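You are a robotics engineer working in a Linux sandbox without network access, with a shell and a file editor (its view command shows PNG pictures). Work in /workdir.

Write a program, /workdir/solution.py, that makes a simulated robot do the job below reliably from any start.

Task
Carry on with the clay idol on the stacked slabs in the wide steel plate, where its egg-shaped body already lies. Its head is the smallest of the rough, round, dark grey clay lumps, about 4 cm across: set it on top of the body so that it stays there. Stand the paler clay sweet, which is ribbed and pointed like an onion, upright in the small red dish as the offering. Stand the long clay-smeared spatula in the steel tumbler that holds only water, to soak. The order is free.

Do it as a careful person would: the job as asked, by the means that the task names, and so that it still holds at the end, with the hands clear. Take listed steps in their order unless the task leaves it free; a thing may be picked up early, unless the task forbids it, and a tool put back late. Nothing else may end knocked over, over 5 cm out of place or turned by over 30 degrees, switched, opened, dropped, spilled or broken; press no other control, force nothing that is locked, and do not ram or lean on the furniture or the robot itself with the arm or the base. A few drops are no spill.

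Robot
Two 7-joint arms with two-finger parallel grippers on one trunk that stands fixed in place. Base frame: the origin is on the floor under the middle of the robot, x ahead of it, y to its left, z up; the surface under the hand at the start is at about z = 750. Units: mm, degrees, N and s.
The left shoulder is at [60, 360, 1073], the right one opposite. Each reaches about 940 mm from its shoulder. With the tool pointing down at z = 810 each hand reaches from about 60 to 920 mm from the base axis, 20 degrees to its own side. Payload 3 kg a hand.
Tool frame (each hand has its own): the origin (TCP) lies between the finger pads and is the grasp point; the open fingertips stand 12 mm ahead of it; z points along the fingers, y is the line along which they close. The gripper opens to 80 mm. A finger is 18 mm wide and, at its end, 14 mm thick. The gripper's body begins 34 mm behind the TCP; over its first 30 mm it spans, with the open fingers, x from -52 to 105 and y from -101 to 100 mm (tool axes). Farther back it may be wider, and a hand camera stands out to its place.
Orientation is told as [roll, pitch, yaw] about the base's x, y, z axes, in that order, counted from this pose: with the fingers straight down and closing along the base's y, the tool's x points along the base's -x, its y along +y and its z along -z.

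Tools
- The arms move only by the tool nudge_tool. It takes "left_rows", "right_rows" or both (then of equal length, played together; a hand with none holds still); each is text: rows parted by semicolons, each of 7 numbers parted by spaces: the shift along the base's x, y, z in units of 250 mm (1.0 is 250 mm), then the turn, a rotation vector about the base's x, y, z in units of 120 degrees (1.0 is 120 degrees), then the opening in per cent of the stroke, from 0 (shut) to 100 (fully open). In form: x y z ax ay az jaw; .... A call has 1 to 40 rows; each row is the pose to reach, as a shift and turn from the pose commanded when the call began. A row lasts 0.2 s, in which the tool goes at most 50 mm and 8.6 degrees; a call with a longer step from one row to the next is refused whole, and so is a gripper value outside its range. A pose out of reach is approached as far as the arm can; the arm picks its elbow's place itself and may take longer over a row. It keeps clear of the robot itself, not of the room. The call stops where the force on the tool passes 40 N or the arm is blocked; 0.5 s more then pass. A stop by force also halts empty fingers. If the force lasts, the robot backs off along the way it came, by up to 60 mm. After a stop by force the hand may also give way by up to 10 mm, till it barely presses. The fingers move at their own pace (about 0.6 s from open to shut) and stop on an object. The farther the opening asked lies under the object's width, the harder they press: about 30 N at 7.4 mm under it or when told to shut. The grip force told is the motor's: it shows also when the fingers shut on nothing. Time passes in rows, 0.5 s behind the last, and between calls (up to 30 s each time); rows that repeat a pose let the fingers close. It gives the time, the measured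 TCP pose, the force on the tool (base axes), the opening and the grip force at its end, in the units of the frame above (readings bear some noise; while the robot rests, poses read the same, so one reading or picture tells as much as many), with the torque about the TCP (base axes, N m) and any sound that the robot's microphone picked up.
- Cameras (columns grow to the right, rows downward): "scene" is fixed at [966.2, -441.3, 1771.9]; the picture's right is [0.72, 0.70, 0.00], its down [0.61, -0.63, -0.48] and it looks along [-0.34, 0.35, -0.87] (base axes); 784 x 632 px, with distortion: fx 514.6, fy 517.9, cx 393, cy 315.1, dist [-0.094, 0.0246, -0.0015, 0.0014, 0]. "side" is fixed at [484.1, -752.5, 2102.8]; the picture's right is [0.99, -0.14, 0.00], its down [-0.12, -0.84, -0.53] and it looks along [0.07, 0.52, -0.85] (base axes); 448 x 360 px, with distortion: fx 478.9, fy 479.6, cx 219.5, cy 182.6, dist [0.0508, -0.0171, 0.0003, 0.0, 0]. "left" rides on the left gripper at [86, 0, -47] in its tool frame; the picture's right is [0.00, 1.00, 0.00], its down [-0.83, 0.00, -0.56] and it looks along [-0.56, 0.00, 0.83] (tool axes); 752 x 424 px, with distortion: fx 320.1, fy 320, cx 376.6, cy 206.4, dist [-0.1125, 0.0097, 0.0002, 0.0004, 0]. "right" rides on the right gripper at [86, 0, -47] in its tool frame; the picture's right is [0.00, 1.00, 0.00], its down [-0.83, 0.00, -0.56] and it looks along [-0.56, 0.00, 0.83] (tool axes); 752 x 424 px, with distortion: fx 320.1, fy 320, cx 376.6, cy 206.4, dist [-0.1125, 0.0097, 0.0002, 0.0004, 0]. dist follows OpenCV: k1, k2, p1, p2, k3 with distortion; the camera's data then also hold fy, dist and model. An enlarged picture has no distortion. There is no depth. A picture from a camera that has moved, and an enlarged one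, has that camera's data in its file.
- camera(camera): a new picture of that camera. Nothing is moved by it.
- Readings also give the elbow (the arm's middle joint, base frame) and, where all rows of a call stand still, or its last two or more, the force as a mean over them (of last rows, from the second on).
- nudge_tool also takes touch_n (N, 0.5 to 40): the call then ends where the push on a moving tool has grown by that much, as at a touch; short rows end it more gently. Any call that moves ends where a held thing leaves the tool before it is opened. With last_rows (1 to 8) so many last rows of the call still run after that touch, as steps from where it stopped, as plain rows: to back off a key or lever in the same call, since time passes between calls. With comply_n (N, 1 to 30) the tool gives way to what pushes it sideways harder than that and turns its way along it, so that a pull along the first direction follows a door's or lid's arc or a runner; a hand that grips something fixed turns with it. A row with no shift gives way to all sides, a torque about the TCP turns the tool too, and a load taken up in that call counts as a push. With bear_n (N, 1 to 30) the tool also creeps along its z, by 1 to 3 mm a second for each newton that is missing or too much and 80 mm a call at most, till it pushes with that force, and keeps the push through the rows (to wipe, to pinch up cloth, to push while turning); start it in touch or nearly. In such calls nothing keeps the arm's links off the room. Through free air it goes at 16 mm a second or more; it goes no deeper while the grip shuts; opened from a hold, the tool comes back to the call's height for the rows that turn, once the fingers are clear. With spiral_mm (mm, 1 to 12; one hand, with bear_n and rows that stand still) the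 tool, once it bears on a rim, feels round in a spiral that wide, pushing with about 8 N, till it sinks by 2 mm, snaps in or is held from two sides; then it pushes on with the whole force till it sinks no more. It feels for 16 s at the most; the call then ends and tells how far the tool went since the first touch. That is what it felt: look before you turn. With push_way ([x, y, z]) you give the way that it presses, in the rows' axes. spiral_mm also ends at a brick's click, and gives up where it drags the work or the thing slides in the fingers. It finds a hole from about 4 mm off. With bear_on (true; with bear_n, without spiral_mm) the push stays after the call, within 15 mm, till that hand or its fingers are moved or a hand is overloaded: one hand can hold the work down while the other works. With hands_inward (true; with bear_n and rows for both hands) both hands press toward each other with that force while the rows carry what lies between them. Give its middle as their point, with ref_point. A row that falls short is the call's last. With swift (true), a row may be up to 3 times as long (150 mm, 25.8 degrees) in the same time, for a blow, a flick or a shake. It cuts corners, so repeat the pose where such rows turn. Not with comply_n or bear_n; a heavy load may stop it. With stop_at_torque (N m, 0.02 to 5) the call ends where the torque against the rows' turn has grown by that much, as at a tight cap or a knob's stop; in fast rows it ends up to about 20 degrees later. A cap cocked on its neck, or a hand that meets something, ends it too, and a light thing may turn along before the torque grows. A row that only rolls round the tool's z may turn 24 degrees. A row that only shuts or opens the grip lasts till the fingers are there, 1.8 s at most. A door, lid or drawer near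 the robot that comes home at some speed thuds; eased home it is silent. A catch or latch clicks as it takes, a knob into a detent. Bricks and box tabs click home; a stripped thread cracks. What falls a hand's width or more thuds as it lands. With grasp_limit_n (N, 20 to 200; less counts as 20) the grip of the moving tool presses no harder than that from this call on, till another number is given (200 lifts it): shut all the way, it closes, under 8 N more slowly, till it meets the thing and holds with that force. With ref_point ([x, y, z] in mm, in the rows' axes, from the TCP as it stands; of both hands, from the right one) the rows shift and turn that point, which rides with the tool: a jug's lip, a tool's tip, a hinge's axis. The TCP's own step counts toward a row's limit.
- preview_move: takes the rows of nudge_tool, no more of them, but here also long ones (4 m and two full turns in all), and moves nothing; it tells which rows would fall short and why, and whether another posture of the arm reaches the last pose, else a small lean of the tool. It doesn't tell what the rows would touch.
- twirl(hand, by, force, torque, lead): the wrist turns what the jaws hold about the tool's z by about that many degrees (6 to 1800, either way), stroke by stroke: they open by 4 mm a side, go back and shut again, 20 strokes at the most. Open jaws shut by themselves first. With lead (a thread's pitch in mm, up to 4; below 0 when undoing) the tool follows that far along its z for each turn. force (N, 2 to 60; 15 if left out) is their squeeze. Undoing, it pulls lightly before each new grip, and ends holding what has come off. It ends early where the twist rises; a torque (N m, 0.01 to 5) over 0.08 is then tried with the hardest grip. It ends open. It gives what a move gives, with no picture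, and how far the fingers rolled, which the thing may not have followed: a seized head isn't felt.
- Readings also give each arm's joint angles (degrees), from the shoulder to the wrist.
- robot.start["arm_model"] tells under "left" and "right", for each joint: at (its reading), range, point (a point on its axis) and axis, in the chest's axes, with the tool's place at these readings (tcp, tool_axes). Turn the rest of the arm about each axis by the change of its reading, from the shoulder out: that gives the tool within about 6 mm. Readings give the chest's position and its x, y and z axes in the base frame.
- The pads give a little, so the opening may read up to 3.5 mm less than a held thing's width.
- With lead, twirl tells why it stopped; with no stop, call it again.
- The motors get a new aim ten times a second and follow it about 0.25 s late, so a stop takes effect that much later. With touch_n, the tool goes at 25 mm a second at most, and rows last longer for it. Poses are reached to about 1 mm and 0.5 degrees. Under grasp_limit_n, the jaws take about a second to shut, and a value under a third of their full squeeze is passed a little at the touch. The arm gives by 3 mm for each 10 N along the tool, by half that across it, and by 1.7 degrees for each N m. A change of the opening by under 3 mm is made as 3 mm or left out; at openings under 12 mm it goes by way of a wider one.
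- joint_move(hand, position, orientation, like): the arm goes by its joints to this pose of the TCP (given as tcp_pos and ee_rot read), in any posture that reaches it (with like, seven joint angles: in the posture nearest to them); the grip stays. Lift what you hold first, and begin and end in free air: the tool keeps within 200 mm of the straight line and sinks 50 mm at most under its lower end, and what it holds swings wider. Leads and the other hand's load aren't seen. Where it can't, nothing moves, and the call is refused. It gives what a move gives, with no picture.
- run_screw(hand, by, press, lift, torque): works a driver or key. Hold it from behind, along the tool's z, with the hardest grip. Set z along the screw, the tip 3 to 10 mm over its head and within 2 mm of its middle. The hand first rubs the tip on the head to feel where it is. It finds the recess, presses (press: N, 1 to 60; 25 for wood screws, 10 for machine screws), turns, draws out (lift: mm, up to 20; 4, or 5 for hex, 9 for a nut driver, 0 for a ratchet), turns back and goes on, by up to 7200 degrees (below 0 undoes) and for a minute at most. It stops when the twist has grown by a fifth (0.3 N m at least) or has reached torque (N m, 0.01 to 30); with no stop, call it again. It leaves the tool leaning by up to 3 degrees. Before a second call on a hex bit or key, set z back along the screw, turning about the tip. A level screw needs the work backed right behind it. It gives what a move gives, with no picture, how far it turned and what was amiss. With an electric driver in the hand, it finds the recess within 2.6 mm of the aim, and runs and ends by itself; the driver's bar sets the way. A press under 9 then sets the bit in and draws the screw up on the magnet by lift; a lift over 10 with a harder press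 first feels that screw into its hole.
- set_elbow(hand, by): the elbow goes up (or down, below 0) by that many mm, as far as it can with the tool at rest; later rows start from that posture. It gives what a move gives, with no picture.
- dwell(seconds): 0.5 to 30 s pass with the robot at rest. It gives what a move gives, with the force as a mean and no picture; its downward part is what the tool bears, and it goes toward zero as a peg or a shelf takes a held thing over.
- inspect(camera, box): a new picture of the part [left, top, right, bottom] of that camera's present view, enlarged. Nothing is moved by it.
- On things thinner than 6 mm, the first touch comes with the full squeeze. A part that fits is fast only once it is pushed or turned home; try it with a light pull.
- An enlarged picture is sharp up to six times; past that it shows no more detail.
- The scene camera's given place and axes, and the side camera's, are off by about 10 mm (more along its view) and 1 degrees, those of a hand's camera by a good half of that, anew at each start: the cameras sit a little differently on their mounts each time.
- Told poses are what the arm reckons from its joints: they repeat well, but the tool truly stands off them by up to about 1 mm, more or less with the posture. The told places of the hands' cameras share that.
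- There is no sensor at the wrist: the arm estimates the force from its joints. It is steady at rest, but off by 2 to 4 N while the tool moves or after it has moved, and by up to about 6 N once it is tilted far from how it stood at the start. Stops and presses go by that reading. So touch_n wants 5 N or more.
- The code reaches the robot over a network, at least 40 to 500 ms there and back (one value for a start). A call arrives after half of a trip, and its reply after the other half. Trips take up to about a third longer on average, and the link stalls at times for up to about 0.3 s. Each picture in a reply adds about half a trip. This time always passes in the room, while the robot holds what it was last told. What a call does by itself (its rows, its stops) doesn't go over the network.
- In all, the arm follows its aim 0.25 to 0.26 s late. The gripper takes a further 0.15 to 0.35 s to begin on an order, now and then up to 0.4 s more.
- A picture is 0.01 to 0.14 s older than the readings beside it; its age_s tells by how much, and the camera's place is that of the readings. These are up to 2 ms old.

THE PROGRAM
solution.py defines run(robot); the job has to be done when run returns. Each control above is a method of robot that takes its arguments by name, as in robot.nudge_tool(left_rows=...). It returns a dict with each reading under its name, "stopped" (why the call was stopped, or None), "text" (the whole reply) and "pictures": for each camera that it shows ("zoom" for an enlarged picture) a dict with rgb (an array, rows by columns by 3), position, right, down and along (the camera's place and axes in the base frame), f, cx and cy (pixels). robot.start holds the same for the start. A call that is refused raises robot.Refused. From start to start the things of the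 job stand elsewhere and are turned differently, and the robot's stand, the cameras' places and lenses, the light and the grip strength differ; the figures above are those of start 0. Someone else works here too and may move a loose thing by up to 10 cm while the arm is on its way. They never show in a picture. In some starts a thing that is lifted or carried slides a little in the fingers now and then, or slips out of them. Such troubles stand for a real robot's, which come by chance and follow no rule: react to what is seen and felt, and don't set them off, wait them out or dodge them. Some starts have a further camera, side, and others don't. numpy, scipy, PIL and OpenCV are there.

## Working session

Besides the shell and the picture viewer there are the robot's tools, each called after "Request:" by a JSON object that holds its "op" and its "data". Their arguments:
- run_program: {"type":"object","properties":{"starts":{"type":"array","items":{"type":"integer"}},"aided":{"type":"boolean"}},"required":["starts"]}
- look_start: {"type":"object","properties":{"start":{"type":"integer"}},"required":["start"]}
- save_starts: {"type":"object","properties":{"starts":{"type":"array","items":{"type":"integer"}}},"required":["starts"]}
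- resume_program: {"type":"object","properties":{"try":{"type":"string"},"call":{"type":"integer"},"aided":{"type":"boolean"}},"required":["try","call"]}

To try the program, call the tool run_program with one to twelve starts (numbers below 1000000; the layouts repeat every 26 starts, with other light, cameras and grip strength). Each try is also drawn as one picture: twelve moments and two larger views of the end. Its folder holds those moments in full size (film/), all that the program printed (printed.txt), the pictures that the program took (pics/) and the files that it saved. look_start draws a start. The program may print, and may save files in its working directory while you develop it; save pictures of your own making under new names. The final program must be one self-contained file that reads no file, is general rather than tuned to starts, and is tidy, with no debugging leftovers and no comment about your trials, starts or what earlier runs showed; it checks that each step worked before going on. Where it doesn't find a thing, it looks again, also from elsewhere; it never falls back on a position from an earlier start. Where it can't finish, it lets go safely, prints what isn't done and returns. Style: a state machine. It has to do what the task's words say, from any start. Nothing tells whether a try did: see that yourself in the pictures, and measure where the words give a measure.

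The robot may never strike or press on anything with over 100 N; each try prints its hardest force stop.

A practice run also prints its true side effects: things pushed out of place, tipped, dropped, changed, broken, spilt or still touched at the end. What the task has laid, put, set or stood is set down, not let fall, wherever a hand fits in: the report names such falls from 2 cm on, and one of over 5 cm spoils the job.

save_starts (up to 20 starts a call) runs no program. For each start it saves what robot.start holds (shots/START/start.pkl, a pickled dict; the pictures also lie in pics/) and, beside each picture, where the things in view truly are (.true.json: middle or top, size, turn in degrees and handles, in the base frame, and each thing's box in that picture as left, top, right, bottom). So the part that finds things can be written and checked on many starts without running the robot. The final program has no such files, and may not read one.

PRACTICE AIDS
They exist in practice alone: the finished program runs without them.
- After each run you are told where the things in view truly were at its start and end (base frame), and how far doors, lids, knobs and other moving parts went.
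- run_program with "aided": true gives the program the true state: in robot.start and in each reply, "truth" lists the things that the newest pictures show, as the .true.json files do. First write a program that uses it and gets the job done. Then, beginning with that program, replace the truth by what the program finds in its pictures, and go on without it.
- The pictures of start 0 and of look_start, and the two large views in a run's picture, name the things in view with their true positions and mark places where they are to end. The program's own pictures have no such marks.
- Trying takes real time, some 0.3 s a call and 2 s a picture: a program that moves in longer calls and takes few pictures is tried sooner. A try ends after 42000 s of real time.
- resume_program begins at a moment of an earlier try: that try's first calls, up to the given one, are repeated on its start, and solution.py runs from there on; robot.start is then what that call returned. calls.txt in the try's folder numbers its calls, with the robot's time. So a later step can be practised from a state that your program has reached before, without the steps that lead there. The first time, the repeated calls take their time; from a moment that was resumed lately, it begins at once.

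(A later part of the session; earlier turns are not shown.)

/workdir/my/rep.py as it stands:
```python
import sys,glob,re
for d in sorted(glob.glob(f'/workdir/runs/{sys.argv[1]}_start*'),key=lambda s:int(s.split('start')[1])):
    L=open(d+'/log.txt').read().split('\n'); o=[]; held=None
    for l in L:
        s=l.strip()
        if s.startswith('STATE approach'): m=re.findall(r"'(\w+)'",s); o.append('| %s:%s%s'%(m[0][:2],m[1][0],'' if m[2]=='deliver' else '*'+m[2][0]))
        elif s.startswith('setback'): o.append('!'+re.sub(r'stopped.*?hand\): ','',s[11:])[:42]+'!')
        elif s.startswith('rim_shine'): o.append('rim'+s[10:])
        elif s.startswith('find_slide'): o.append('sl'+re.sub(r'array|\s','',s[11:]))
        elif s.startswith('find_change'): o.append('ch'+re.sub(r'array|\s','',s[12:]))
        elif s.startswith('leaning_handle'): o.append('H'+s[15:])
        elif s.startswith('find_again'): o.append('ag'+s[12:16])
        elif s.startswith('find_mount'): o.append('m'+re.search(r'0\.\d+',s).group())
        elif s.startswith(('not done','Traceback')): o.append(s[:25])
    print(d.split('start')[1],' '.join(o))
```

Request:
{"op": "run_program", "data": {"starts": [104,105,106,107,108,109,110,111,112,113,114,115]}}

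```text
start 104: the program ran to its end; ended at 292 s after 184 calls; force stops 0; side effects: none; picture: runs/020_start104/film.png
truly, at the start (base frame, mm): small stock lump middle [445.0, -70.0, 766.0]; clay ball middle [730.0, 6.0, 797.0]; dry clay modak middle [360.0, 118.0, 772.0], turned 121.0 degrees; red diya top [379.0, -317.0, 756.0], turned 121.0 degrees; clay spatula middle [410.0, 381.0, 765.0], turned 133.0 degrees; rinsing tumbler middle [468.0, -138.0, 799.0], turned -2.0 degrees; yellow flower bunch middle [809.0, 421.0, 1105.0], turned -90.0 degrees; small steel bowl middle [668.0, 298.0, 768.0], turned -90.0 degrees; red lamp dish middle [379.0, -317.0, 762.0], turned 121.0 degrees; string lights lead middle [428.0, 535.0, 1170.0]; newspaper sheet middle [675.0, -345.0, 750.0], its own corners [[532.0, -192.0, 750.0], [548.0, -512.0, 751.0], [818.0, -498.0, 750.0], [801.0, -178.0, 751.0]], 100% lying open; tall vase middle [809.0, 438.0, 963.0], turned -90.0 degrees; socket switch middle [350.0, 533.0, 1022.0], turned to 8.0 degrees (shut -8.0, open 8.0); small clay slab middle [730.0, 6.0, 774.0]; large clay slab middle [732.0, 24.0, 761.0]; wide steel plate middle [721.0, 25.0, 759.0], turned -90.0 degrees
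truly, at the end (base frame, mm): small stock lump middle [731.0, 6.0, 832.0]; clay ball middle [730.0, 6.0, 796.0]; dry clay modak middle [377.0, -313.0, 778.0], turned 75.0 degrees; red diya top [379.0, -317.0, 756.0], turned 121.0 degrees; clay spatula middle [443.0, -149.0, 846.0], turned 27.0 degrees; rinsing tumbler middle [468.0, -138.0, 799.0], turned -2.0 degrees; string lights lead middle [428.0, 535.0, 1170.0]; string lights plug middle [350.0, 535.0, 1110.0], turned 0.0 degrees; socket switch middle [350.0, 533.0, 1022.0], turned to 8.0 degrees (shut -8.0, open 8.0); yellow flower bunch middle [809.0, 421.0, 1105.0], turned -90.0 degrees
truly, parts that move: socket switch turns from -8 (shut) to 8 (open) degrees: 8 at the start, 8 to 8 on the way, 8 at the end; wheel head turns from 0 (shut) to 360 (open) degrees: 0 at the start, 0 to 0 on the way, 0 at the end

start 105: the program ran to its end; ended at 459 s after 284 calls; force stops 0; side effects: modak on the floor; modak was dropped, not set down; picture: runs/020_start105/film.png
truly, at the start (base frame, mm): small stock lump middle [445.0, -20.0, 766.0]; clay ball middle [730.0, 56.0, 797.0]; dry clay modak middle [350.0, -45.0, 772.0], turned -12.0 degrees; red diya top [487.0, -474.0, 756.0], turned -2.0 degrees; clay spatula middle [349.0, 208.0, 765.0], turned -95.0 degrees; rinsing tumbler middle [408.0, -139.0, 799.0], turned -105.0 degrees; yellow flower bunch middle [809.0, 471.0, 1105.0], turned -90.0 degrees; small clay slab middle [730.0, 56.0, 774.0]; large clay slab middle [732.0, 74.0, 761.0]; wide steel plate middle [721.0, 76.0, 759.0], turned -90.0 degrees; newspaper sheet middle [675.0, -295.0, 750.0], its own corners [[532.0, -142.0, 750.0], [549.0, -462.0, 751.0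], [818.0, -448.0, 750.0], [801.0, -128.0, 751.0]], 100% lying open; small steel bowl middle [668.0, 348.0, 768.0], turned -90.0 degrees; red lamp dish middle [487.0, -474.0, 762.0], turned -2.0 degrees; tall vase middle [809.0, 488.0, 963.0], turned -90.0 degrees
truly, at the end (base frame, mm): small stock lump middle [732.0, 58.0, 832.0]; clay ball middle [730.0, 56.0, 796.0]; dry clay modak middle [387.0, -190.0, 22.0], turned -90.0 degrees; red diya top [487.0, -474.0, 756.0], turned -2.0 degrees; clay spatula middle [433.0, -130.0, 846.0], turned -164.0 degrees; rinsing tumbler middle [408.0, -139.0, 799.0], turned -105.0 degrees; string lights lead middle [428.0, 585.0, 1170.0]; string lights plug middle [350.0, 585.0, 1110.0], turned 0.0 degrees; socket switch middle [350.0, 583.0, 1022.0], turned to 8.0 degrees (shut -8.0, open 8.0); yellow flower bunch middle [809.0, 471.0, 1105.0], turned -90.0 degrees
truly, parts that move: wheel head turns from 0 (shut) to 360 (open) degrees: 0 at the start, 0 to 0 on the way, 0 at the end; socket switch turns from -8 (shut) to 8 (open) degrees: 8 at the start, 8 to 8 on the way, 8 at the end; left table drawer slides from 0 (shut) to 320 (open) mm: 0 at the start, 0 to 0 on the way, 0 at the end; press lid turns from 0 (shut) to 105 (open) degrees: -0 at the start, -0 to -0 on the way, -0 at the end
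setback in survey: the table's edges are not clear
setback in approach: the sweet is not where it was
setback in grasp: stopped in row 3 (right hand): the held thing left the tool; the commanded pose is now the m
not done: the sweet does not stand in the red dish

start 106: the program ran to its end; ended at 330 s after 218 calls; force stops 0; side effects: none; picture: runs/020_start106/film.png
truly, at the start (base frame, mm): small stock lump middle [445.0, -70.0, 766.0]; clay ball middle [730.0, 6.0, 797.0]; dry clay modak middle [406.0, 103.0, 772.0], turned -106.0 degrees; red diya top [400.0, -456.0, 756.0], turned 69.0 degrees; clay spatula middle [340.0, 412.0, 765.0], turned -128.0 degrees; rinsing tumbler middle [375.0, -152.0, 799.0], turned 34.0 degrees; newspaper sheet middle [675.0, -345.0, 750.0], its own corners [[532.0, -192.0, 750.0], [548.0, -512.0, 751.0], [818.0, -498.0, 750.0], [801.0, -178.0, 751.0]], 100% lying open; string lights lead middle [428.0, 535.0, 1170.0]; red lamp dish middle [400.0, -456.0, 762.0], turned 69.0 degrees; yellow flower bunch middle [809.0, 421.0, 1105.0], turned -90.0 degrees; small steel bowl middle [668.0, 298.0, 768.0], turned -90.0 degrees; wheel head middle [680.0, -625.0, 815.0], turned to 0.0 degrees (shut 0.0, open 360.0)
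truly, at the end (base frame, mm): small stock lump middle [729.0, 8.0, 833.0]; clay ball middle [730.0, 6.0, 796.0]; dry clay modak middle [398.0, -455.0, 778.0], turned 178.0 degrees; red diya top [400.0, -456.0, 756.0], turned 69.0 degrees; clay spatula middle [394.0, -171.0, 845.0], turned 135.0 degrees; rinsing tumbler middle [375.0, -152.0, 799.0], turned 34.0 degrees; string lights plug middle [350.0, 535.0, 1110.0], turned 0.0 degrees; socket switch middle [350.0, 533.0, 1022.0], turned to 8.0 degrees (shut -8.0, open 8.0); yellow flower bunch middle [809.0, 421.0, 1105.0], turned -90.0 degrees
truly, parts that move: wheel head turns from 0 (shut) to 360 (open) degrees: 0 at the start, 0 to 0 on the way, 0 at the end; left table drawer slides from 0 (shut) to 320 (open) mm: 0 at the start, 0 to 0 on the way, 0 at the end; socket switch turns from -8 (shut) to 8 (open) degrees: 8 at the start, 8 to 8 on the way, 8 at the end; right table drawer slides from 0 (shut) to 320 (open) mm: 0 at the start, 0 to 0 on the way, 0 at the end

start 107: the program ran to its end; ended at 250 s after 173 calls; force stops 0; side effects: none; picture: runs/020_start107/film.png
truly, at the start (base frame, mm): small stock lump middle [445.0, 30.0, 766.0]; clay ball middle [730.0, 106.0, 797.0]; dry clay modak middle [491.0, 106.0, 772.0], turned -68.0 degrees; red diya top [406.0, -360.0, 756.0], turned 28.0 degrees; clay spatula middle [411.0, 398.0, 765.0], turned 147.0 degrees; rinsing tumbler middle [419.0, -204.0, 799.0], turned -22.0 degrees; newspaper sheet middle [675.0, -245.0, 750.0], its own corners [[532.0, -92.0, 750.0], [548.0, -412.0, 751.0], [818.0, -398.0, 750.0], [801.0, -78.0, 751.0]], 100% lying open; string lights lead middle [428.0, 635.0, 1170.0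]; wheel head middle [680.0, -525.0, 815.0], turned to 0.0 degrees (shut 0.0, open 360.0); string lights plug middle [350.0, 635.0, 1110.0], turned 0.0 degrees; red lamp dish middle [406.0, -360.0, 762.0], turned 28.0 degrees; socket switch middle [350.0, 633.0, 1022.0], turned to 8.0 degrees (shut -8.0, open 8.0); yellow flower bunch middle [809.0, 521.0, 1105.0], turned -90.0 degrees; banding wheel middle [680.0, -525.0, 773.0], turned -90.0 degrees
truly, at the end (base frame, mm): small stock lump middle [733.0, 103.0, 832.0]; clay ball middle [730.0, 106.0, 796.0]; dry clay modak middle [408.0, -361.0, 778.0], turned -103.0 degrees; red diya top [406.0, -360.0, 756.0], turned 28.0 degrees; clay spatula middle [396.0, -217.0, 845.0], turned 29.0 degrees; rinsing tumbler middle [419.0, -204.0, 799.0], turned -22.0 degrees; string lights lead middle [428.0, 635.0, 1170.0]; string lights plug middle [350.0, 635.0, 1110.0], turned 0.0 degrees; socket switch middle [350.0, 633.0, 1022.0], turned to 8.0 degrees (shut -8.0, open 8.0); yellow flower bunch middle [809.0, 521.0, 1105.0], turned -90.0 degrees
truly, parts that move: wheel head turns from 0 (shut) to 360 (open) degrees: 0 at the start, 0 to 0 on the way, 0 at the end; socket switch turns from -8 (shut) to 8 (open) degrees: 8 at the start, 8 to 8 on the way, 8 at the end

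start 108: the program ran to its end; ended at 262 s after 182 calls; force stops 0; side effects: none; picture: runs/020_start108/film.png
truly, at the start (base frame, mm): small stock lump middle [395.0, -70.0, 766.0]; clay ball middle [680.0, 6.0, 797.0]; dry clay modak middle [455.0, 96.0, 772.0], turned -16.0 degrees; red diya top [366.0, -562.0, 756.0], turned -159.0 degrees; clay spatula middle [279.0, 169.0, 765.0], turned 104.0 degrees; rinsing tumbler middle [407.0, -264.0, 799.0], turned -171.0 degrees; yellow flower bunch middle [759.0, 421.0, 1105.0], turned -90.0 degrees; string lights lead middle [378.0, 535.0, 1170.0]; small steel bowl middle [618.0, 298.0, 768.0], turned -90.0 degrees; tall vase middle [759.0, 438.0, 963.0], turned -90.0 degrees; small clay slab middle [680.0, 6.0, 774.0]; large clay slab middle [682.0, 24.0, 761.0]; wide steel plate middle [671.0, 26.0, 759.0], turned -90.0 degrees; newspaper sheet middle [625.0, -345.0, 750.0], its own corners [[482.0, -192.0, 750.0], [499.0, -512.0, 751.0], [768.0, -498.0, 750.0], [751.0, -178.0, 751.0]], 100% lying open
truly, at the end (base frame, mm): small stock lump middle [683.0, 6.0, 833.0]; clay ball middle [680.0, 6.0, 796.0]; dry clay modak middle [364.0, -560.0, 778.0], turned -90.0 degrees; red diya top [366.0, -562.0, 756.0], turned -160.0 degrees; clay spatula middle [404.0, -291.0, 846.0], turned 87.0 degrees; rinsing tumbler middle [407.0, -264.0, 799.0], turned -171.0 degrees; string lights lead middle [378.0, 535.0, 1170.0]; string lights plug middle [300.0, 535.0, 1110.0], turned 0.0 degrees; yellow flower bunch middle [759.0, 421.0, 1105.0], turned -90.0 degrees; socket switch middle [300.0, 533.0, 1022.0], turned to 8.0 degrees (shut -8.0, open 8.0)
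truly, parts that move: socket switch turns from -8 (shut) to 8 (open) degrees: 8 at the start, 8 to 8 on the way, 8 at the end; wheel head turns from 0 (shut) to 360 (open) degrees: 0 at the start, 0 to 0 on the way, 0 at the end; press lid turns from 0 (shut) to 105 (open) degrees: -0 at the start, -0 to -0 on the way, -0 at the end

start 109: the program ran to its end; ended at 245 s after 178 calls; force stops 0; side effects: none; picture: runs/020_start109/film.png
truly, at the start (base frame, mm): small stock lump middle [445.0, -20.0, 766.0]; clay ball middle [730.0, 56.0, 797.0]; dry clay modak middle [360.0, 130.0, 772.0], turned -6.0 degrees; red diya top [470.0, -356.0, 756.0], turned -119.0 degrees; clay spatula middle [484.0, 283.0, 765.0], turned -90.0 degrees; rinsing tumbler middle [388.0, -95.0, 799.0], turned -110.0 degrees; yellow flower bunch middle [809.0, 471.0, 1105.0], turned -90.0 degrees; small steel bowl middle [668.0, 348.0, 768.0], turned -90.0 degrees; tall vase middle [809.0, 488.0, 963.0], turned -90.0 degrees; string lights lead middle [428.0, 585.0, 1170.0]; red lamp dish middle [470.0, -356.0, 762.0], turned -119.0 degrees; small clay slab middle [730.0, 56.0, 774.0]; large clay slab middle [732.0, 74.0, 761.0]; newspaper sheet middle [675.0, -295.0, 750.0], its own corners [[532.0, -142.0, 750.0], [548.0, -462.0, 751.0], [818.0, -448.0, 750.0], [801.0, -128.0, 751.0]], 100% lying open; wide steel plate middle [721.0, 75.0, 759.0], turned -90.0 degrees; string lights plug middle [350.0, 585.0, 1110.0], turned 0.0 degrees
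truly, at the end (base frame, mm): small stock lump middle [732.0, 57.0, 832.0]; clay ball middle [730.0, 56.0, 796.0]; dry clay modak middle [468.0, -356.0, 778.0], turned -66.0 degrees; red diya top [470.0, -356.0, 756.0], turned -119.0 degrees; clay spatula middle [415.0, -99.0, 846.0], turned 165.0 degrees; rinsing tumbler middle [388.0, -95.0, 799.0], turned -110.0 degrees; string lights lead middle [428.0, 585.0, 1170.0]; string lights plug middle [350.0, 585.0, 1110.0], turned 0.0 degrees; socket switch middle [350.0, 583.0, 1022.0], turned to 8.0 degrees (shut -8.0, open 8.0); yellow flower bunch middle [809.0, 471.0, 1105.0], turned -90.0 degrees
truly, parts that move: socket switch turns from -8 (shut) to 8 (open) degrees: 8 at the start, 8 to 8 on the way, 8 at the end; wheel head turns from 0 (shut) to 360 (open) degrees: 0 at the start, 0 to 0 on the way, 0 at the end

start 110: the program ran to its end; ended at 321 s after 186 calls; force stops 0; side effects: none; picture: runs/020_start110/film.png
truly, at the start (base frame, mm): small stock lump middle [445.0, -70.0, 766.0]; clay ball middle [730.0, 6.0, 797.0]; dry clay modak middle [279.0, -15.0, 772.0], turned 34.0 degrees; red diya top [494.0, -397.0, 756.0], turned -90.0 degrees; clay spatula middle [447.0, 397.0, 765.0], turned 146.0 degrees; rinsing tumbler middle [299.0, -345.0, 799.0], turned 26.0 degrees; yellow flower bunch middle [809.0, 421.0, 1105.0], turned -90.0 degrees; tall vase middle [809.0, 438.0, 963.0], turned -90.0 degrees; newspaper sheet middle [675.0, -345.0, 750.0], its own corners [[532.0, -192.0, 750.0], [548.0, -512.0, 751.0], [818.0, -498.0, 750.0], [801.0, -178.0, 751.0]], 100% lying open; small steel bowl middle [668.0, 298.0, 768.0], turned -90.0 degrees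; red lamp dish middle [494.0, -397.0, 762.0], turned -90.0 degrees; small clay slab middle [730.0, 6.0, 774.0]; large clay slab middle [732.0, 24.0, 761.0]; wide steel plate middle [721.0, 25.0, 759.0], turned -90.0 degrees; clay scrap middle [868.0, 259.0, 757.0]; wheel head middle [680.0, -625.0, 815.0], turned to 0.0 degrees (shut 0.0, open 360.0)
truly, at the end (base frame, mm): small stock lump middle [729.0, 9.0, 832.0]; clay ball middle [730.0, 6.0, 796.0]; dry clay modak middle [492.0, -396.0, 778.0], turned -26.0 degrees; red diya top [494.0, -397.0, 756.0], turned -90.0 degrees; clay spatula middle [302.0, -371.0, 846.0], turned 88.0 degrees; rinsing tumbler middle [299.0, -345.0, 799.0], turned 26.0 degrees; string lights lead middle [428.0, 535.0, 1170.0]; string lights plug middle [350.0, 535.0, 1110.0], turned 0.0 degrees; socket switch middle [350.0, 533.0, 1022.0], turned to 8.0 degrees (shut -8.0, open 8.0); yellow flower bunch middle [809.0, 421.0, 1105.0], turned -90.0 degrees
truly, parts that move: wheel head turns from 0 (shut) to 360 (open) degrees: 0 at the start, 0 to 0 on the way, 0 at the end; left table drawer slides from 0 (shut) to 320 (open) mm: 0 at the start, 0 to 0 on the way, 0 at the end; socket switch turns from -8 (shut) to 8 (open) degrees: 8 at the start, 8 to 8 on the way, 8 at the end

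start 111: the program ran to its end; ended at 416 s after 262 calls; force stops 0; side effects: none; picture: runs/020_start111/film.png
truly, at the start (base frame, mm): small stock lump middle [445.0, -70.0, 766.0]; clay ball middle [730.0, 6.0, 797.0]; dry clay modak middle [364.0, 281.0, 772.0], turned 30.0 degrees; red diya top [481.0, -225.0, 756.0], turned 51.0 degrees; clay spatula middle [467.0, 386.0, 765.0], turned 72.0 degrees; rinsing tumbler middle [295.0, -66.0, 799.0], turned -35.0 degrees; yellow flower bunch middle [809.0, 421.0, 1105.0], turned -90.0 degrees; string lights lead middle [428.0, 535.0, 1170.0]; string lights plug middle [350.0, 535.0, 1110.0], turned 0.0 degrees; tall vase middle [809.0, 438.0, 963.0], turned -90.0 degrees; socket switch middle [350.0, 533.0, 1022.0], turned to 8.0 degrees (shut -8.0, open 8.0); small steel bowl middle [668.0, 298.0, 768.0], turned -90.0 degrees; small clay slab middle [730.0, 6.0, 774.0]; large clay slab middle [732.0, 24.0, 761.0]; wide steel plate middle [721.0, 25.0, 759.0], turned -90.0 degrees
truly, at the end (base frame, mm): small stock lump middle [732.0, 4.0, 834.0]; clay ball middle [730.0, 6.0, 796.0]; dry clay modak middle [480.0, -224.0, 778.0], turned -23.0 degrees; red diya top [481.0, -225.0, 756.0], turned 51.0 degrees; clay spatula middle [279.0, -45.0, 846.0], turned -44.0 degrees; rinsing tumbler middle [295.0, -66.0, 799.0], turned -35.0 degrees; string lights lead middle [428.0, 535.0, 1170.0]; string lights plug middle [350.0, 535.0, 1110.0], turned 0.0 degrees; socket switch middle [350.0, 533.0, 1022.0], turned to 8.0 degrees (shut -8.0, open 8.0); yellow flower bunch middle [809.0, 421.0, 1105.0], turned -90.0 degrees
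truly, parts that move: socket switch turns from -8 (shut) to 8 (open) degrees: 8 at the start, 8 to 8 on the way, 8 at the end; left table drawer slides from 0 (shut) to 320 (open) mm: 0 at the start, 0 to 0 on the way, 0 at the end; wheel head turns from 0 (shut) to 360 (open) degrees: 0 at the start, 0 to 0 on the way, 0 at the end
setback in grasp: stopped in row 3 (left hand): the held thing left the tool; the commanded pose is now the me
setback in grasp: stopped in row 3 (left hand): the held thing left the tool; the commanded pose is now the me

start 112: the program ran to its end; ended at 375 s after 203 calls; force stops 0; side effects: none; picture: runs/020_start112/film.png
truly, at the start (base frame, mm): small stock lump middle [395.0, -20.0, 766.0]; clay ball middle [680.0, 56.0, 797.0]; dry clay modak middle [392.0, 38.0, 772.0], turned -172.0 degrees; red diya top [428.0, -433.0, 756.0], turned 30.0 degrees; clay spatula middle [448.0, 488.0, 765.0], turned -110.0 degrees; rinsing tumbler middle [383.0, -99.0, 799.0], turned -81.0 degrees; small steel bowl middle [618.0, 348.0, 768.0], turned -90.0 degrees; string lights lead middle [378.0, 585.0, 1170.0]; newspaper sheet middle [625.0, -295.0, 750.0], its own corners [[482.0, -142.0, 750.0], [498.0, -462.0, 751.0], [768.0, -448.0, 750.0], [751.0, -128.0, 751.0]], 100% lying open; yellow flower bunch middle [759.0, 471.0, 1105.0], turned -90.0 degrees; string lights plug middle [300.0, 585.0, 1110.0], turned 0.0 degrees; socket switch middle [300.0, 583.0, 1022.0], turned to 8.0 degrees (shut -8.0, open 8.0); small clay slab middle [680.0, 56.0, 774.0]; wide steel plate middle [671.0, 75.0, 759.0], turned -90.0 degrees; large clay slab middle [682.0, 74.0, 761.0]; tall vase middle [759.0, 488.0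, 963.0], turned -90.0 degrees
truly, at the end (base frame, mm): small stock lump middle [676.0, 59.0, 832.0]; clay ball middle [680.0, 56.0, 796.0]; dry clay modak middle [427.0, -436.0, 778.0], turned 128.0 degrees; red diya top [428.0, -433.0, 756.0], turned 30.0 degrees; clay spatula middle [407.0, -88.0, 846.0], turned -149.0 degrees; rinsing tumbler middle [383.0, -99.0, 799.0], turned -81.0 degrees; string lights lead middle [378.0, 585.0, 1170.0]; string lights plug middle [300.0, 585.0, 1110.0], turned 0.0 degrees; yellow flower bunch middle [759.0, 471.0, 1105.0], turned -90.0 degrees; socket switch middle [300.0, 583.0, 1022.0], turned to 8.0 degrees (shut -8.0, open 8.0)
truly, parts that move: socket switch turns from -8 (shut) to 8 (open) degrees: 8 at the start, 8 to 8 on the way, 8 at the end; wheel head turns from 0 (shut) to 360 (open) degrees: 0 at the start, 0 to 0 on the way, 0 at the end; press lid turns from 0 (shut) to 105 (open) degrees: -0 at the start, -0 to -0 on the way, -0 at the end

start 113: the program ran to its end; ended at 263 s after 179 calls; force stops 0; side effects: none; picture: runs/020_start113/film.png
truly, at the start (base frame, mm): small stock lump middle [395.0, -20.0, 766.0]; clay ball middle [680.0, 56.0, 797.0]; dry clay modak middle [344.0, 276.0, 772.0], turned 14.0 degrees; red diya top [331.0, -155.0, 756.0], turned 35.0 degrees; clay spatula middle [397.0, 477.0, 765.0], turned 97.0 degrees; rinsing tumbler middle [304.0, -22.0, 799.0], turned -53.0 degrees; string lights lead middle [378.0, 585.0, 1170.0]; yellow flower bunch middle [759.0, 471.0, 1105.0], turned -90.0 degrees; small clay slab middle [680.0, 56.0, 774.0]; large clay slab middle [682.0, 74.0, 761.0]; wide steel plate middle [671.0, 76.0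, 759.0], turned -90.0 degrees; red lamp dish middle [331.0, -155.0, 762.0], turned 35.0 degrees; small steel bowl middle [618.0, 348.0, 768.0], turned -90.0 degrees; newspaper sheet middle [625.0, -295.0, 750.0], its own corners [[482.0, -142.0, 750.0], [499.0, -462.0, 751.0], [768.0, -448.0, 750.0], [751.0, -128.0, 751.0]], 100% lying open
truly, at the end (base frame, mm): small stock lump middle [680.0, 59.0, 833.0]; clay ball middle [680.0, 56.0, 796.0]; dry clay modak middle [330.0, -154.0, 778.0], turned -8.0 degrees; red diya top [331.0, -155.0, 756.0], turned 35.0 degrees; clay spatula middle [283.0, -5.0, 846.0], turned -45.0 degrees; rinsing tumbler middle [304.0, -22.0, 799.0], turned -53.0 degrees; string lights lead middle [378.0, 585.0, 1170.0]; yellow flower bunch middle [759.0, 471.0, 1105.0], turned -90.0 degrees
truly, parts that move: wheel head turns from 0 (shut) to 360 (open) degrees: 0 at the start, 0 to 0 on the way, 0 at the end; socket switch turns from -8 (shut) to 8 (open) degrees: 8 at the start, 8 to 8 on the way, 8 at the end

start 114: the program ran to its end; ended at 253 s after 176 calls; force stops 0; side effects: none; picture: runs/020_start114/film.png
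truly, at the start (base frame, mm): small stock lump middle [445.0, 30.0, 766.0]; clay ball middle [730.0, 106.0, 797.0]; dry clay modak middle [288.0, 193.0, 772.0], turned -47.0 degrees; red diya top [422.0, -448.0, 756.0], turned -60.0 degrees; clay spatula middle [444.0, 421.0, 765.0], turned -18.0 degrees; rinsing tumbler middle [366.0, -70.0, 799.0], turned -161.0 degrees; string lights lead middle [428.0, 635.0, 1170.0]; small steel bowl middle [668.0, 398.0, 768.0], turned -90.0 degrees; socket switch middle [350.0, 633.0, 1022.0], turned to 8.0 degrees (shut -8.0, open 8.0); yellow flower bunch middle [809.0, 521.0, 1105.0], turned -90.0 degrees; newspaper sheet middle [675.0, -245.0, 750.0], its own corners [[532.0, -92.0, 750.0], [549.0, -412.0, 751.0], [818.0, -398.0, 750.0], [801.0, -78.0, 751.0]], 100% lying open; small clay slab middle [730.0, 106.0, 774.0]; wide steel plate middle [721.0, 126.0, 759.0], turned -90.0 degrees; large clay slab middle [732.0, 124.0, 761.0]; tall vase middle [809.0, 538.0, 963.0], turned -90.0 degrees
truly, at the end (base frame, mm): small stock lump middle [733.0, 107.0, 832.0]; clay ball middle [730.0, 106.0, 796.0]; dry clay modak middle [422.0, -444.0, 778.0], turned -141.0 degrees; red diya top [422.0, -448.0, 756.0], turned -60.0 degrees; clay spatula middle [392.0, -63.0, 846.0], turned -165.0 degrees; rinsing tumbler middle [366.0, -70.0, 799.0], turned -160.0 degrees; string lights lead middle [428.0, 635.0, 1170.0]; string lights plug middle [350.0, 635.0, 1110.0], turned 0.0 degrees; socket switch middle [350.0, 633.0, 1022.0], turned to 8.0 degrees (shut -8.0, open 8.0); yellow flower bunch middle [809.0, 521.0, 1105.0], turned -90.0 degrees
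truly, parts that move: socket switch turns from -8 (shut) to 8 (open) degrees: 8 at the start, 8 to 8 on the way, 8 at the end; left table drawer slides from 0 (shut) to 320 (open) mm: 0 at the start, 0 to 0 on the way, 0 at the end; wheel head turns from 0 (shut) to 360 (open) degrees: 0 at the start, 0 to 0 on the way, 0 at the end; right table drawer slides from 0 (shut) to 320 (open) mm: 0 at the start, 0 to 0 on the way, 0 at the end; press lid turns from 0 (shut) to 105 (open) degrees: -0 at the start, -0 to -0 on the way, -0 at the end

start 115: the program ran to its end; ended at 266 s after 185 calls; force stops 0; side effects: none; picture: runs/020_start115/film.png
truly, at the start (base frame, mm): small stock lump middle [445.0, -70.0, 766.0]; clay ball middle [730.0, 6.0, 797.0]; dry clay modak middle [352.0, 108.0, 772.0], turned -60.0 degrees; red diya top [390.0, -527.0, 756.0], turned 29.0 degrees; clay spatula middle [417.0, 299.0, 765.0], turned 141.0 degrees; rinsing tumbler middle [495.0, -137.0, 799.0], turned 87.0 degrees; string lights lead middle [428.0, 535.0, 1170.0]; yellow flower bunch middle [809.0, 421.0, 1105.0], turned -90.0 degrees; string lights plug middle [350.0, 535.0, 1110.0], turned 0.0 degrees; small steel bowl middle [668.0, 298.0, 768.0], turned -90.0 degrees; socket switch middle [350.0, 533.0, 1022.0], turned to 8.0 degrees (shut -8.0, open 8.0); small clay slab middle [730.0, 6.0, 774.0]; large clay slab middle [732.0, 24.0, 761.0]; wide steel plate middle [721.0, 26.0, 759.0], turned -90.0 degrees
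truly, at the end (base frame, mm): small stock lump middle [729.0, 7.0, 832.0]; clay ball middle [730.0, 6.0, 796.0]; dry clay modak middle [389.0, -525.0, 778.0], turned -151.0 degrees; red diya top [390.0, -527.0, 756.0], turned 28.0 degrees; clay spatula middle [473.0, -152.0, 846.0], turned 27.0 degrees; rinsing tumbler middle [495.0, -137.0, 799.0], turned 87.0 degrees; string lights lead middle [428.0, 535.0, 1170.0]; string lights plug middle [350.0, 535.0, 1110.0], turned 0.0 degrees; socket switch middle [350.0, 533.0, 1022.0], turned to 8.0 degrees (shut -8.0, open 8.0); yellow flower bunch middle [809.0, 421.0, 1105.0], turned -90.0 degrees
truly, parts that move: socket switch turns from -8 (shut) to 8 (open) degrees: 8 at the start, 8 to 8 on the way, 8 at the end; left table drawer slides from 0 (shut) to 320 (open) mm: 0 at the start, 0 to 0 on the way, 0 at the end; wheel head turns from 0 (shut) to 360 (open) degrees: 0 at the start, 0 to 0 on the way, 0 at the end; right table drawer slides from 0 (shut) to 320 (open) mm: 0 at the start, 0 to 0 on the way, 0 at the end; press lid turns from 0 (shut) to 105 (open) degrees: -0 at the start, -0 to -0 on the way, -0 at the end
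```

```bash
cd /workdir; python my/rep.py 020; sed -n 1,110p runs/020_start105/log.txt | cut -c1-230
```

```text
104 m0.45 m0.42 | sw:r | he:r ag0.84 | sp:l sl(0.9,([-0.1,-0.,-0.2])) rim0.4 H1.0
105 m0.42 m0.38 !survey: the table's edges are not clear! | sw:r !approach: the sweet is not where it was! | sw:r !grasp: the held thing left the tool; the c! | he:l ag0.75 | sp:l sl(0.73,([4.1,-0.,-11.8])) rim0.4 H1.0 not done: the sweet does 
106 m0.46 m0.41 | sw:r | he:r ag0.7, | sp:l*r | sp:r sl(0.91,([-0.1,-0.,0.])) rim0.4 H1.0
107 m0.45 m0.41 | sw:r | he:l ag0.75 | sp:l sl(0.87,([0.2,-0.,-0.5])) rim0.39 H1.0
108 m0.48 m0.4 | sw:r | he:r ag0.74 | sp:r sl(0.92,([-0.2,0.,0.3])) rim0.39 H1.0
109 m0.46 m0.36 | sw:r | he:l ag0.77 | sp:l sl(0.78,([-0.8,0.,1.1])) rim0.37 H1.0
110 m0.47 m0.42 | sw:r | he:r ag0.71 | sp:l sl(0.86,([-0.,-0.,-0.3])) rim0.37 H1.0
111 m0.46 m0.44 | sw:l !grasp: the held thing left the tool; the c! | sw:l | he:r ag0.75 | sp:l !grasp: the held thing left the tool; the c! | sp:l sl(0.49,([-7.4,-0.,-4.5])) rim0.39 H1.0
112 m0.45 m0.37 | sw:r | he:l ag0.8, | sp:l*r | sp:l sl(0.85,([-0.7,-0.,0.8])) rim0.39 H1.0
113 m0.44 m0.39 | sw:l | he:l ag0.83 | sp:l sl(0.62,([-10.2,0.,-4.6])) rim0.31 H1.0
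114 m0.46 m0.39 | sw:r | he:l ag0.76 | sp:l sl(0.84,([-1.,-0.,1.1])) rim0.38 H0.95
115 m0.45 m0.44 | sw:r | he:r ag0.81 | sp:l sl(0.88,([-0.1,-0.,0.1])) rim0.4 H1.0
STATE calibrate  cpu 1
4.6 joint right [466.9, -324.5, 1238.0] [0.3, -5.2, 0.1] F [-1.1, -1.1, 1.0] w 80.0 0.0   [  5 -30   0 125   0  80   5]
9.5 joint left [462.1, 46.0, 1077.3] [-1.3, 30.1, -1.5] F [1.7, 0.1, -3.4] w 80.0 0.1   [ 20   9  12 105  14  92  29]
11.1 joint left [357.4, 120.5, 986.0] [-0.2, 45.1, 0.1] F [3.3, -1.7, -0.6] w 80.0 0.0   [ 18   3  11 129  20  89  21]
12.8 nudge left [357.6, 120.2, 986.0] [-0.1, 45.0, 0.1] F [3.1, -1.7, -0.8] w 45.0 0.0   
   pic 0 left  calibrate
14.9 nudge left [357.5, 120.2, 986.0] [-0.1, 45.0, 0.1] F [3.1, -1.6, -0.6] w 80.0 0.0   
   pic 1 left  calibrate
    find_mount (np.float64(0.42), array([-0.1,  2.1, -1.7,  0.7]))
17.3 joint right [333.1, -199.6, 992.4] [0.1, 35.0, 0.1] F [-0.4, -0.8, -0.4] w 80.0 0.1   [ 21 -14   2 145  13  82  17]
19.0 nudge right [333.3, -199.7, 992.5] [0.1, 34.9, 0.1] F [-0.3, -0.7, -0.1] w 45.0 0.0   
   pic 2 right  calibrate
21.1 nudge right [333.3, -199.7, 992.5] [0.1, 34.9, 0.1] F [-0.5, -0.7, -0.2] w 80.0 0.1   
   pic 3 right  calibrate
    find_mount (np.float64(0.38), array([ 6. , -0.1, -5.5, -0.5]))
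STATE survey  cpu 8
23.2 joint right [428.0, -199.9, 1101.1] [0.0, 25.2, 0.1] F [-0.9, -0.6, 0.1] w 80.0 0.1   [ 19 -12   0 125   8  91  18]
   pic 4 right  survey
27.1 joint right [466.7, -324.6, 1237.8] [0.6, -5.2, 0.1] F [-1.2, -0.3, -0.5] w 80.0 0.2   [  5 -30   0 125   0  80   5]
30.5 joint right [428.2, -470.7, 1101.3] [0.1, 25.0, -0.2] F [0.0, -0.1, -0.2] w 80.0 0.0   [ -8 -14  -5 127  -6  92 -12]
   pic 5 right  survey
setback in survey: the table's edges are not clear
STATE recover  cpu 13
STATE calibrate  cpu 13
STATE survey  cpu 13
36.1 joint right [428.1, -200.5, 1101.1] [-0.1, 24.8, -0.2] F [-0.4, -1.2, -0.7] w 80.0 0.1   [ 18 -12   1 125   8  90  18]
   pic 6 right  survey
40.9 joint right [467.3, -323.7, 1237.8] [0.5, -4.7, 0.1] F [-1.6, -1.7, 0.2] w 80.0 0.1   [  5 -30   0 125   0  80   5]
45.0 joint right [427.8, -469.6, 1099.3] [0.3, 25.3, -0.1] F [-0.3, -2.0, -0.1] w 80.0 0.1   [ -9 -14  -5 127  -6  92 -12]
   pic 7 right  survey
    find_bounds (np.float64(261.25), np.float64(408.75))
47.6 joint right [468.0, -324.9, 1238.3] [0.4, -5.0, 0.2] F [-1.7, -1.9, -1.3] w 80.0 0.1   [  4 -30   0 125   0  80   5]
    find_bounds (np.float64(261.25), np.float64(408.75))
50.0 joint left [450.2, 121.5, 936.1] [0.7, 43.9, 9.3] F [-0.4, 0.9, -0.8] w 80.0 0.1   [ 62  24 -43 115  32  92  13]
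52.4 joint left [518.4, 39.6, 1121.4] [-0.1, 7.9, 0.1] F [1.8, -0.4, -1.5] w 80.0 0.0   [107  42 -95 102  43  93   5]
   pic 8 left  survey
    find_bounds (np.float64(261.25), np.float64(591.25))
    find_vase [839. 530.]
    find_plate (1.79, array([724.,  70.]))
    scan (['tumbler'], [(0.64, 411, -142), (0.25, 542, 363), (0.23, 634, 281)])
   NOTE tumbler [ 411. -142.  750.] err 
    scan (['dish'], [(0.74, 487, -479), (0.74, 487, -479)])
   NOTE dish [ 487. -479.  750.] err 
    scan (['spatula'], [(0.71, 363, 308), (0.71, 363, 309), (0.43, 345, 90), (0.41, 348, 124), (0.33, 582, 589), (0.32, 364, 585)])
   NOTE spatula [363. 308. 750.] err 
    scan (['sweet'], [(0.85, 353, -49), (0.47, 447, -18), (0.35, 353, 137), (0.32, 586, 44), (0.31, 584, -818), (0.23, 558, -174)])
58.9 joint left [531.4, 215.5, 1061.5] [-13.7, 25.1, 0.3] F [1.5, -1.6, -4.0] w 80.0 0.1   [ 53   6 -44 113  21  86   6]
61.2 joint left [467.1, 324.6, 1237.6] [-0.6, -4.9, 0.1] F [0.9, -1.2, 0.0] w 80.0 0.1   [  5 -30   0 125   0  80   5]
63.7 joint right [409.3, -16.6, 890.8] [0.1, 20.0, 30.0] F [-0.9, -1.3, -0.5] w 80.0 0.0   [ 22  17  21 124  -1  60  15]
   pic 9 right  look_down_on
    scan (['sweet'], [(0.91, 350, -45), (0.53, 446, -13), (0.27, 451, -158)])
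   pic 10 right zoom examine
    ribs (0.027, array([2., 3., 0.]))
   NOTE sweet [351. -45. 750.] err 
   pic 11 right zoom examine
    ribs (0.095, array([-10.,  10.,  -3.]))
   NOTE head [446. -17. 750.] err 
STATE seek  cpu 23
STATE choose  cpu 23
STATE approach ('sweet', 'right', 'deliver') cpu 24
68.2 nudge right [410.0, -17.5, 890.8] [0.0, 20.0, 30.0] F [-1.2, -1.0, 0.0] w 56.0 0.0   
70.2 joint right [380.4, -31.4, 915.1] [-6.6, 7.6, -0.7] F [-1.0, -0.9, -2.4] w 56.0 0.0   [ 36   4  10 137   0  49  46]
71.9 joint right [351.1, -44.2, 879.9] [-0.1, 0.1, -30.0] F [-1.0, -0.5, -0.8] w 56.0 0.1   [ 37   1  10 151   0  28  77]
   pic 12 right  approach
    scan (['tumbler'], [(0.39, 426, -99)])
   NOTE sweet [350. -45. 750.] err 
75.9 nudge right [350.7, -46.0, 811.1] [-0.1, 0.1, -30.0] F [-0.7, -0.6, 1.2] w 56.0 0.1 {'touch_n': 8.0}  
   pic 13 right  approach
    scan (['tumbler'], [])
    scan (['dish'], [])
setback in approach: the sweet is not where it was
STATE recover ('sweet', 'right', 'deliver') cpu 25
77.2 nudge right [350.7, -45.9, 811.2] [-0.1, 0.1, -30.0] F [-0.5, -0.7, 1.1] w 56.0 0.1   
78.3 nudge right [351.1, -46.0, 841.6] [-0.1, 0.1, -30.1] F [-0.2, -0.4, -0.2] w 56.0 0.0   
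79.8 nudge right [350.4, -45.7, 874.3] [-0.1, 0.1, -30.1] F [-1.3, -1.9, -0.5] w 56.0 0.1   
STATE calibrate  cpu 25
STATE survey  cpu 25
85.0 joint right [429.2, -200.2, 1101.2] [0.2, 24.9, 0.0] F [-0.2, -1.1, 0.1] w 56.0 0.0   [ 34 -12 -14 125   6  90  20]
   pic 14 right  survey
86.9 joint left [427.1, 199.2, 1101.1] [-0.1, 25.0, 0.0] F [1.9, 0.0, -1.1] w 80.0 0.1   [ 18 -12   1 125   8  90  18]
   pic 15 left  survey
89.9 joint right [428.3, -469.8, 1100.3] [-0.1, 25.0, 0.0] F [-1.2, -0.4, -0.2] w 56.0 0.0   [  2 -15 -14 127  -8  92 -10]
   pic 16 right  survey
91.6 joint left [464.7, 360.4, 1107.0] [-0.5, 20.0, 0.0] F [2.0, -0.9, -0.5] w 80.0 0.1   [  6 -14  -6 126  -1  88   1]
   pic 17 left  survey
93.7 joint left [518.2, 39.5, 1121.3] [0.1, 8.0, 0.0] F [-0.5, 0.4, -0.7] w 80.0 0.2   [ 21   4  13 104   4  78  33]
   pic 18 left  survey
    scan (['tumbler'], [(0.63, 411, -143), (0.18, 622, 307), (0.15, 715, -507)])
   NOTE tumbler [ 411. -143.  750.] err 
    scan (['dish'], [(0.73, 487, -479), (0.73, 487, -479)])
   NOTE dish [ 487. -479.  750.] err 
    scan (['spatula'], [(0.69, 359, 306), (0.69, 359, 306), (0.69, 359, 306), (0.45, 342, 106), (0.45, 342, 106), (0.45, 342, 106)])
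   NOTE spatula [359. 306. 750.] err 
    scan (['sweet'], [(0.66, 310, -17), (0.46, 448, -24), (0.31, 583, -818), (0.29, 345, 155), (0.27, 715, -164), (0.22, 350, 288)])
100.6 joint left [467.5, 324.7, 1238.1] [-0.5, -5.0, -0.1] F [0.9, -0.8, -1.1] w 80.0 0.1   [  6 -30   0 125   0  80   5]
104.0 joint right [342.9, 38.9, 891.2] [0.0, 19.8, 60.0] F [-0.9, 0.0, -1.1] w 56.0 0.1   [ 53  16   2 124  -2  60  -3]
   pic 19 right  look_down_on
    scan (['sweet'], [(0.91, 308, -12), (0.55, 340, 147), (0.52, 448, -14)])
   pic 20 right zoom examine
    ribs (0.028, array([2., 2., 0.]))
   NOTE sweet [307. -12. 750.] err 
   pic 21 right zoom examine
    ribs (0.109, array([-19.,  28., -12.]))
   NOTE head [446. -18. 750.] err 
STATE seek  cpu 32
STATE choose  cpu 32
STATE approach ('sweet', 'right', 'deliver') cpu 33
108.5 nudge right [342.8, 38.8, 891.1] [0.0, 19.9, 60.0] F [-0.8, 0.1, -1.0] w 56.0 0.0   
110.1 joint right [313.4, 75.5, 922.1] [-0.1, 3.3, 60.0] F [-1.0, -1.0, 0.7] w 56.0 0.1   [ 55   7   5 134  -1  43   0]
112.3 joint right [307.1, -11.4, 879.8] [0.0, -0.2, 60.2] F [-1.0, 1.0, 0.1] w 56.0 0.1   [ 52   1   3 151   0  28  -5]
```

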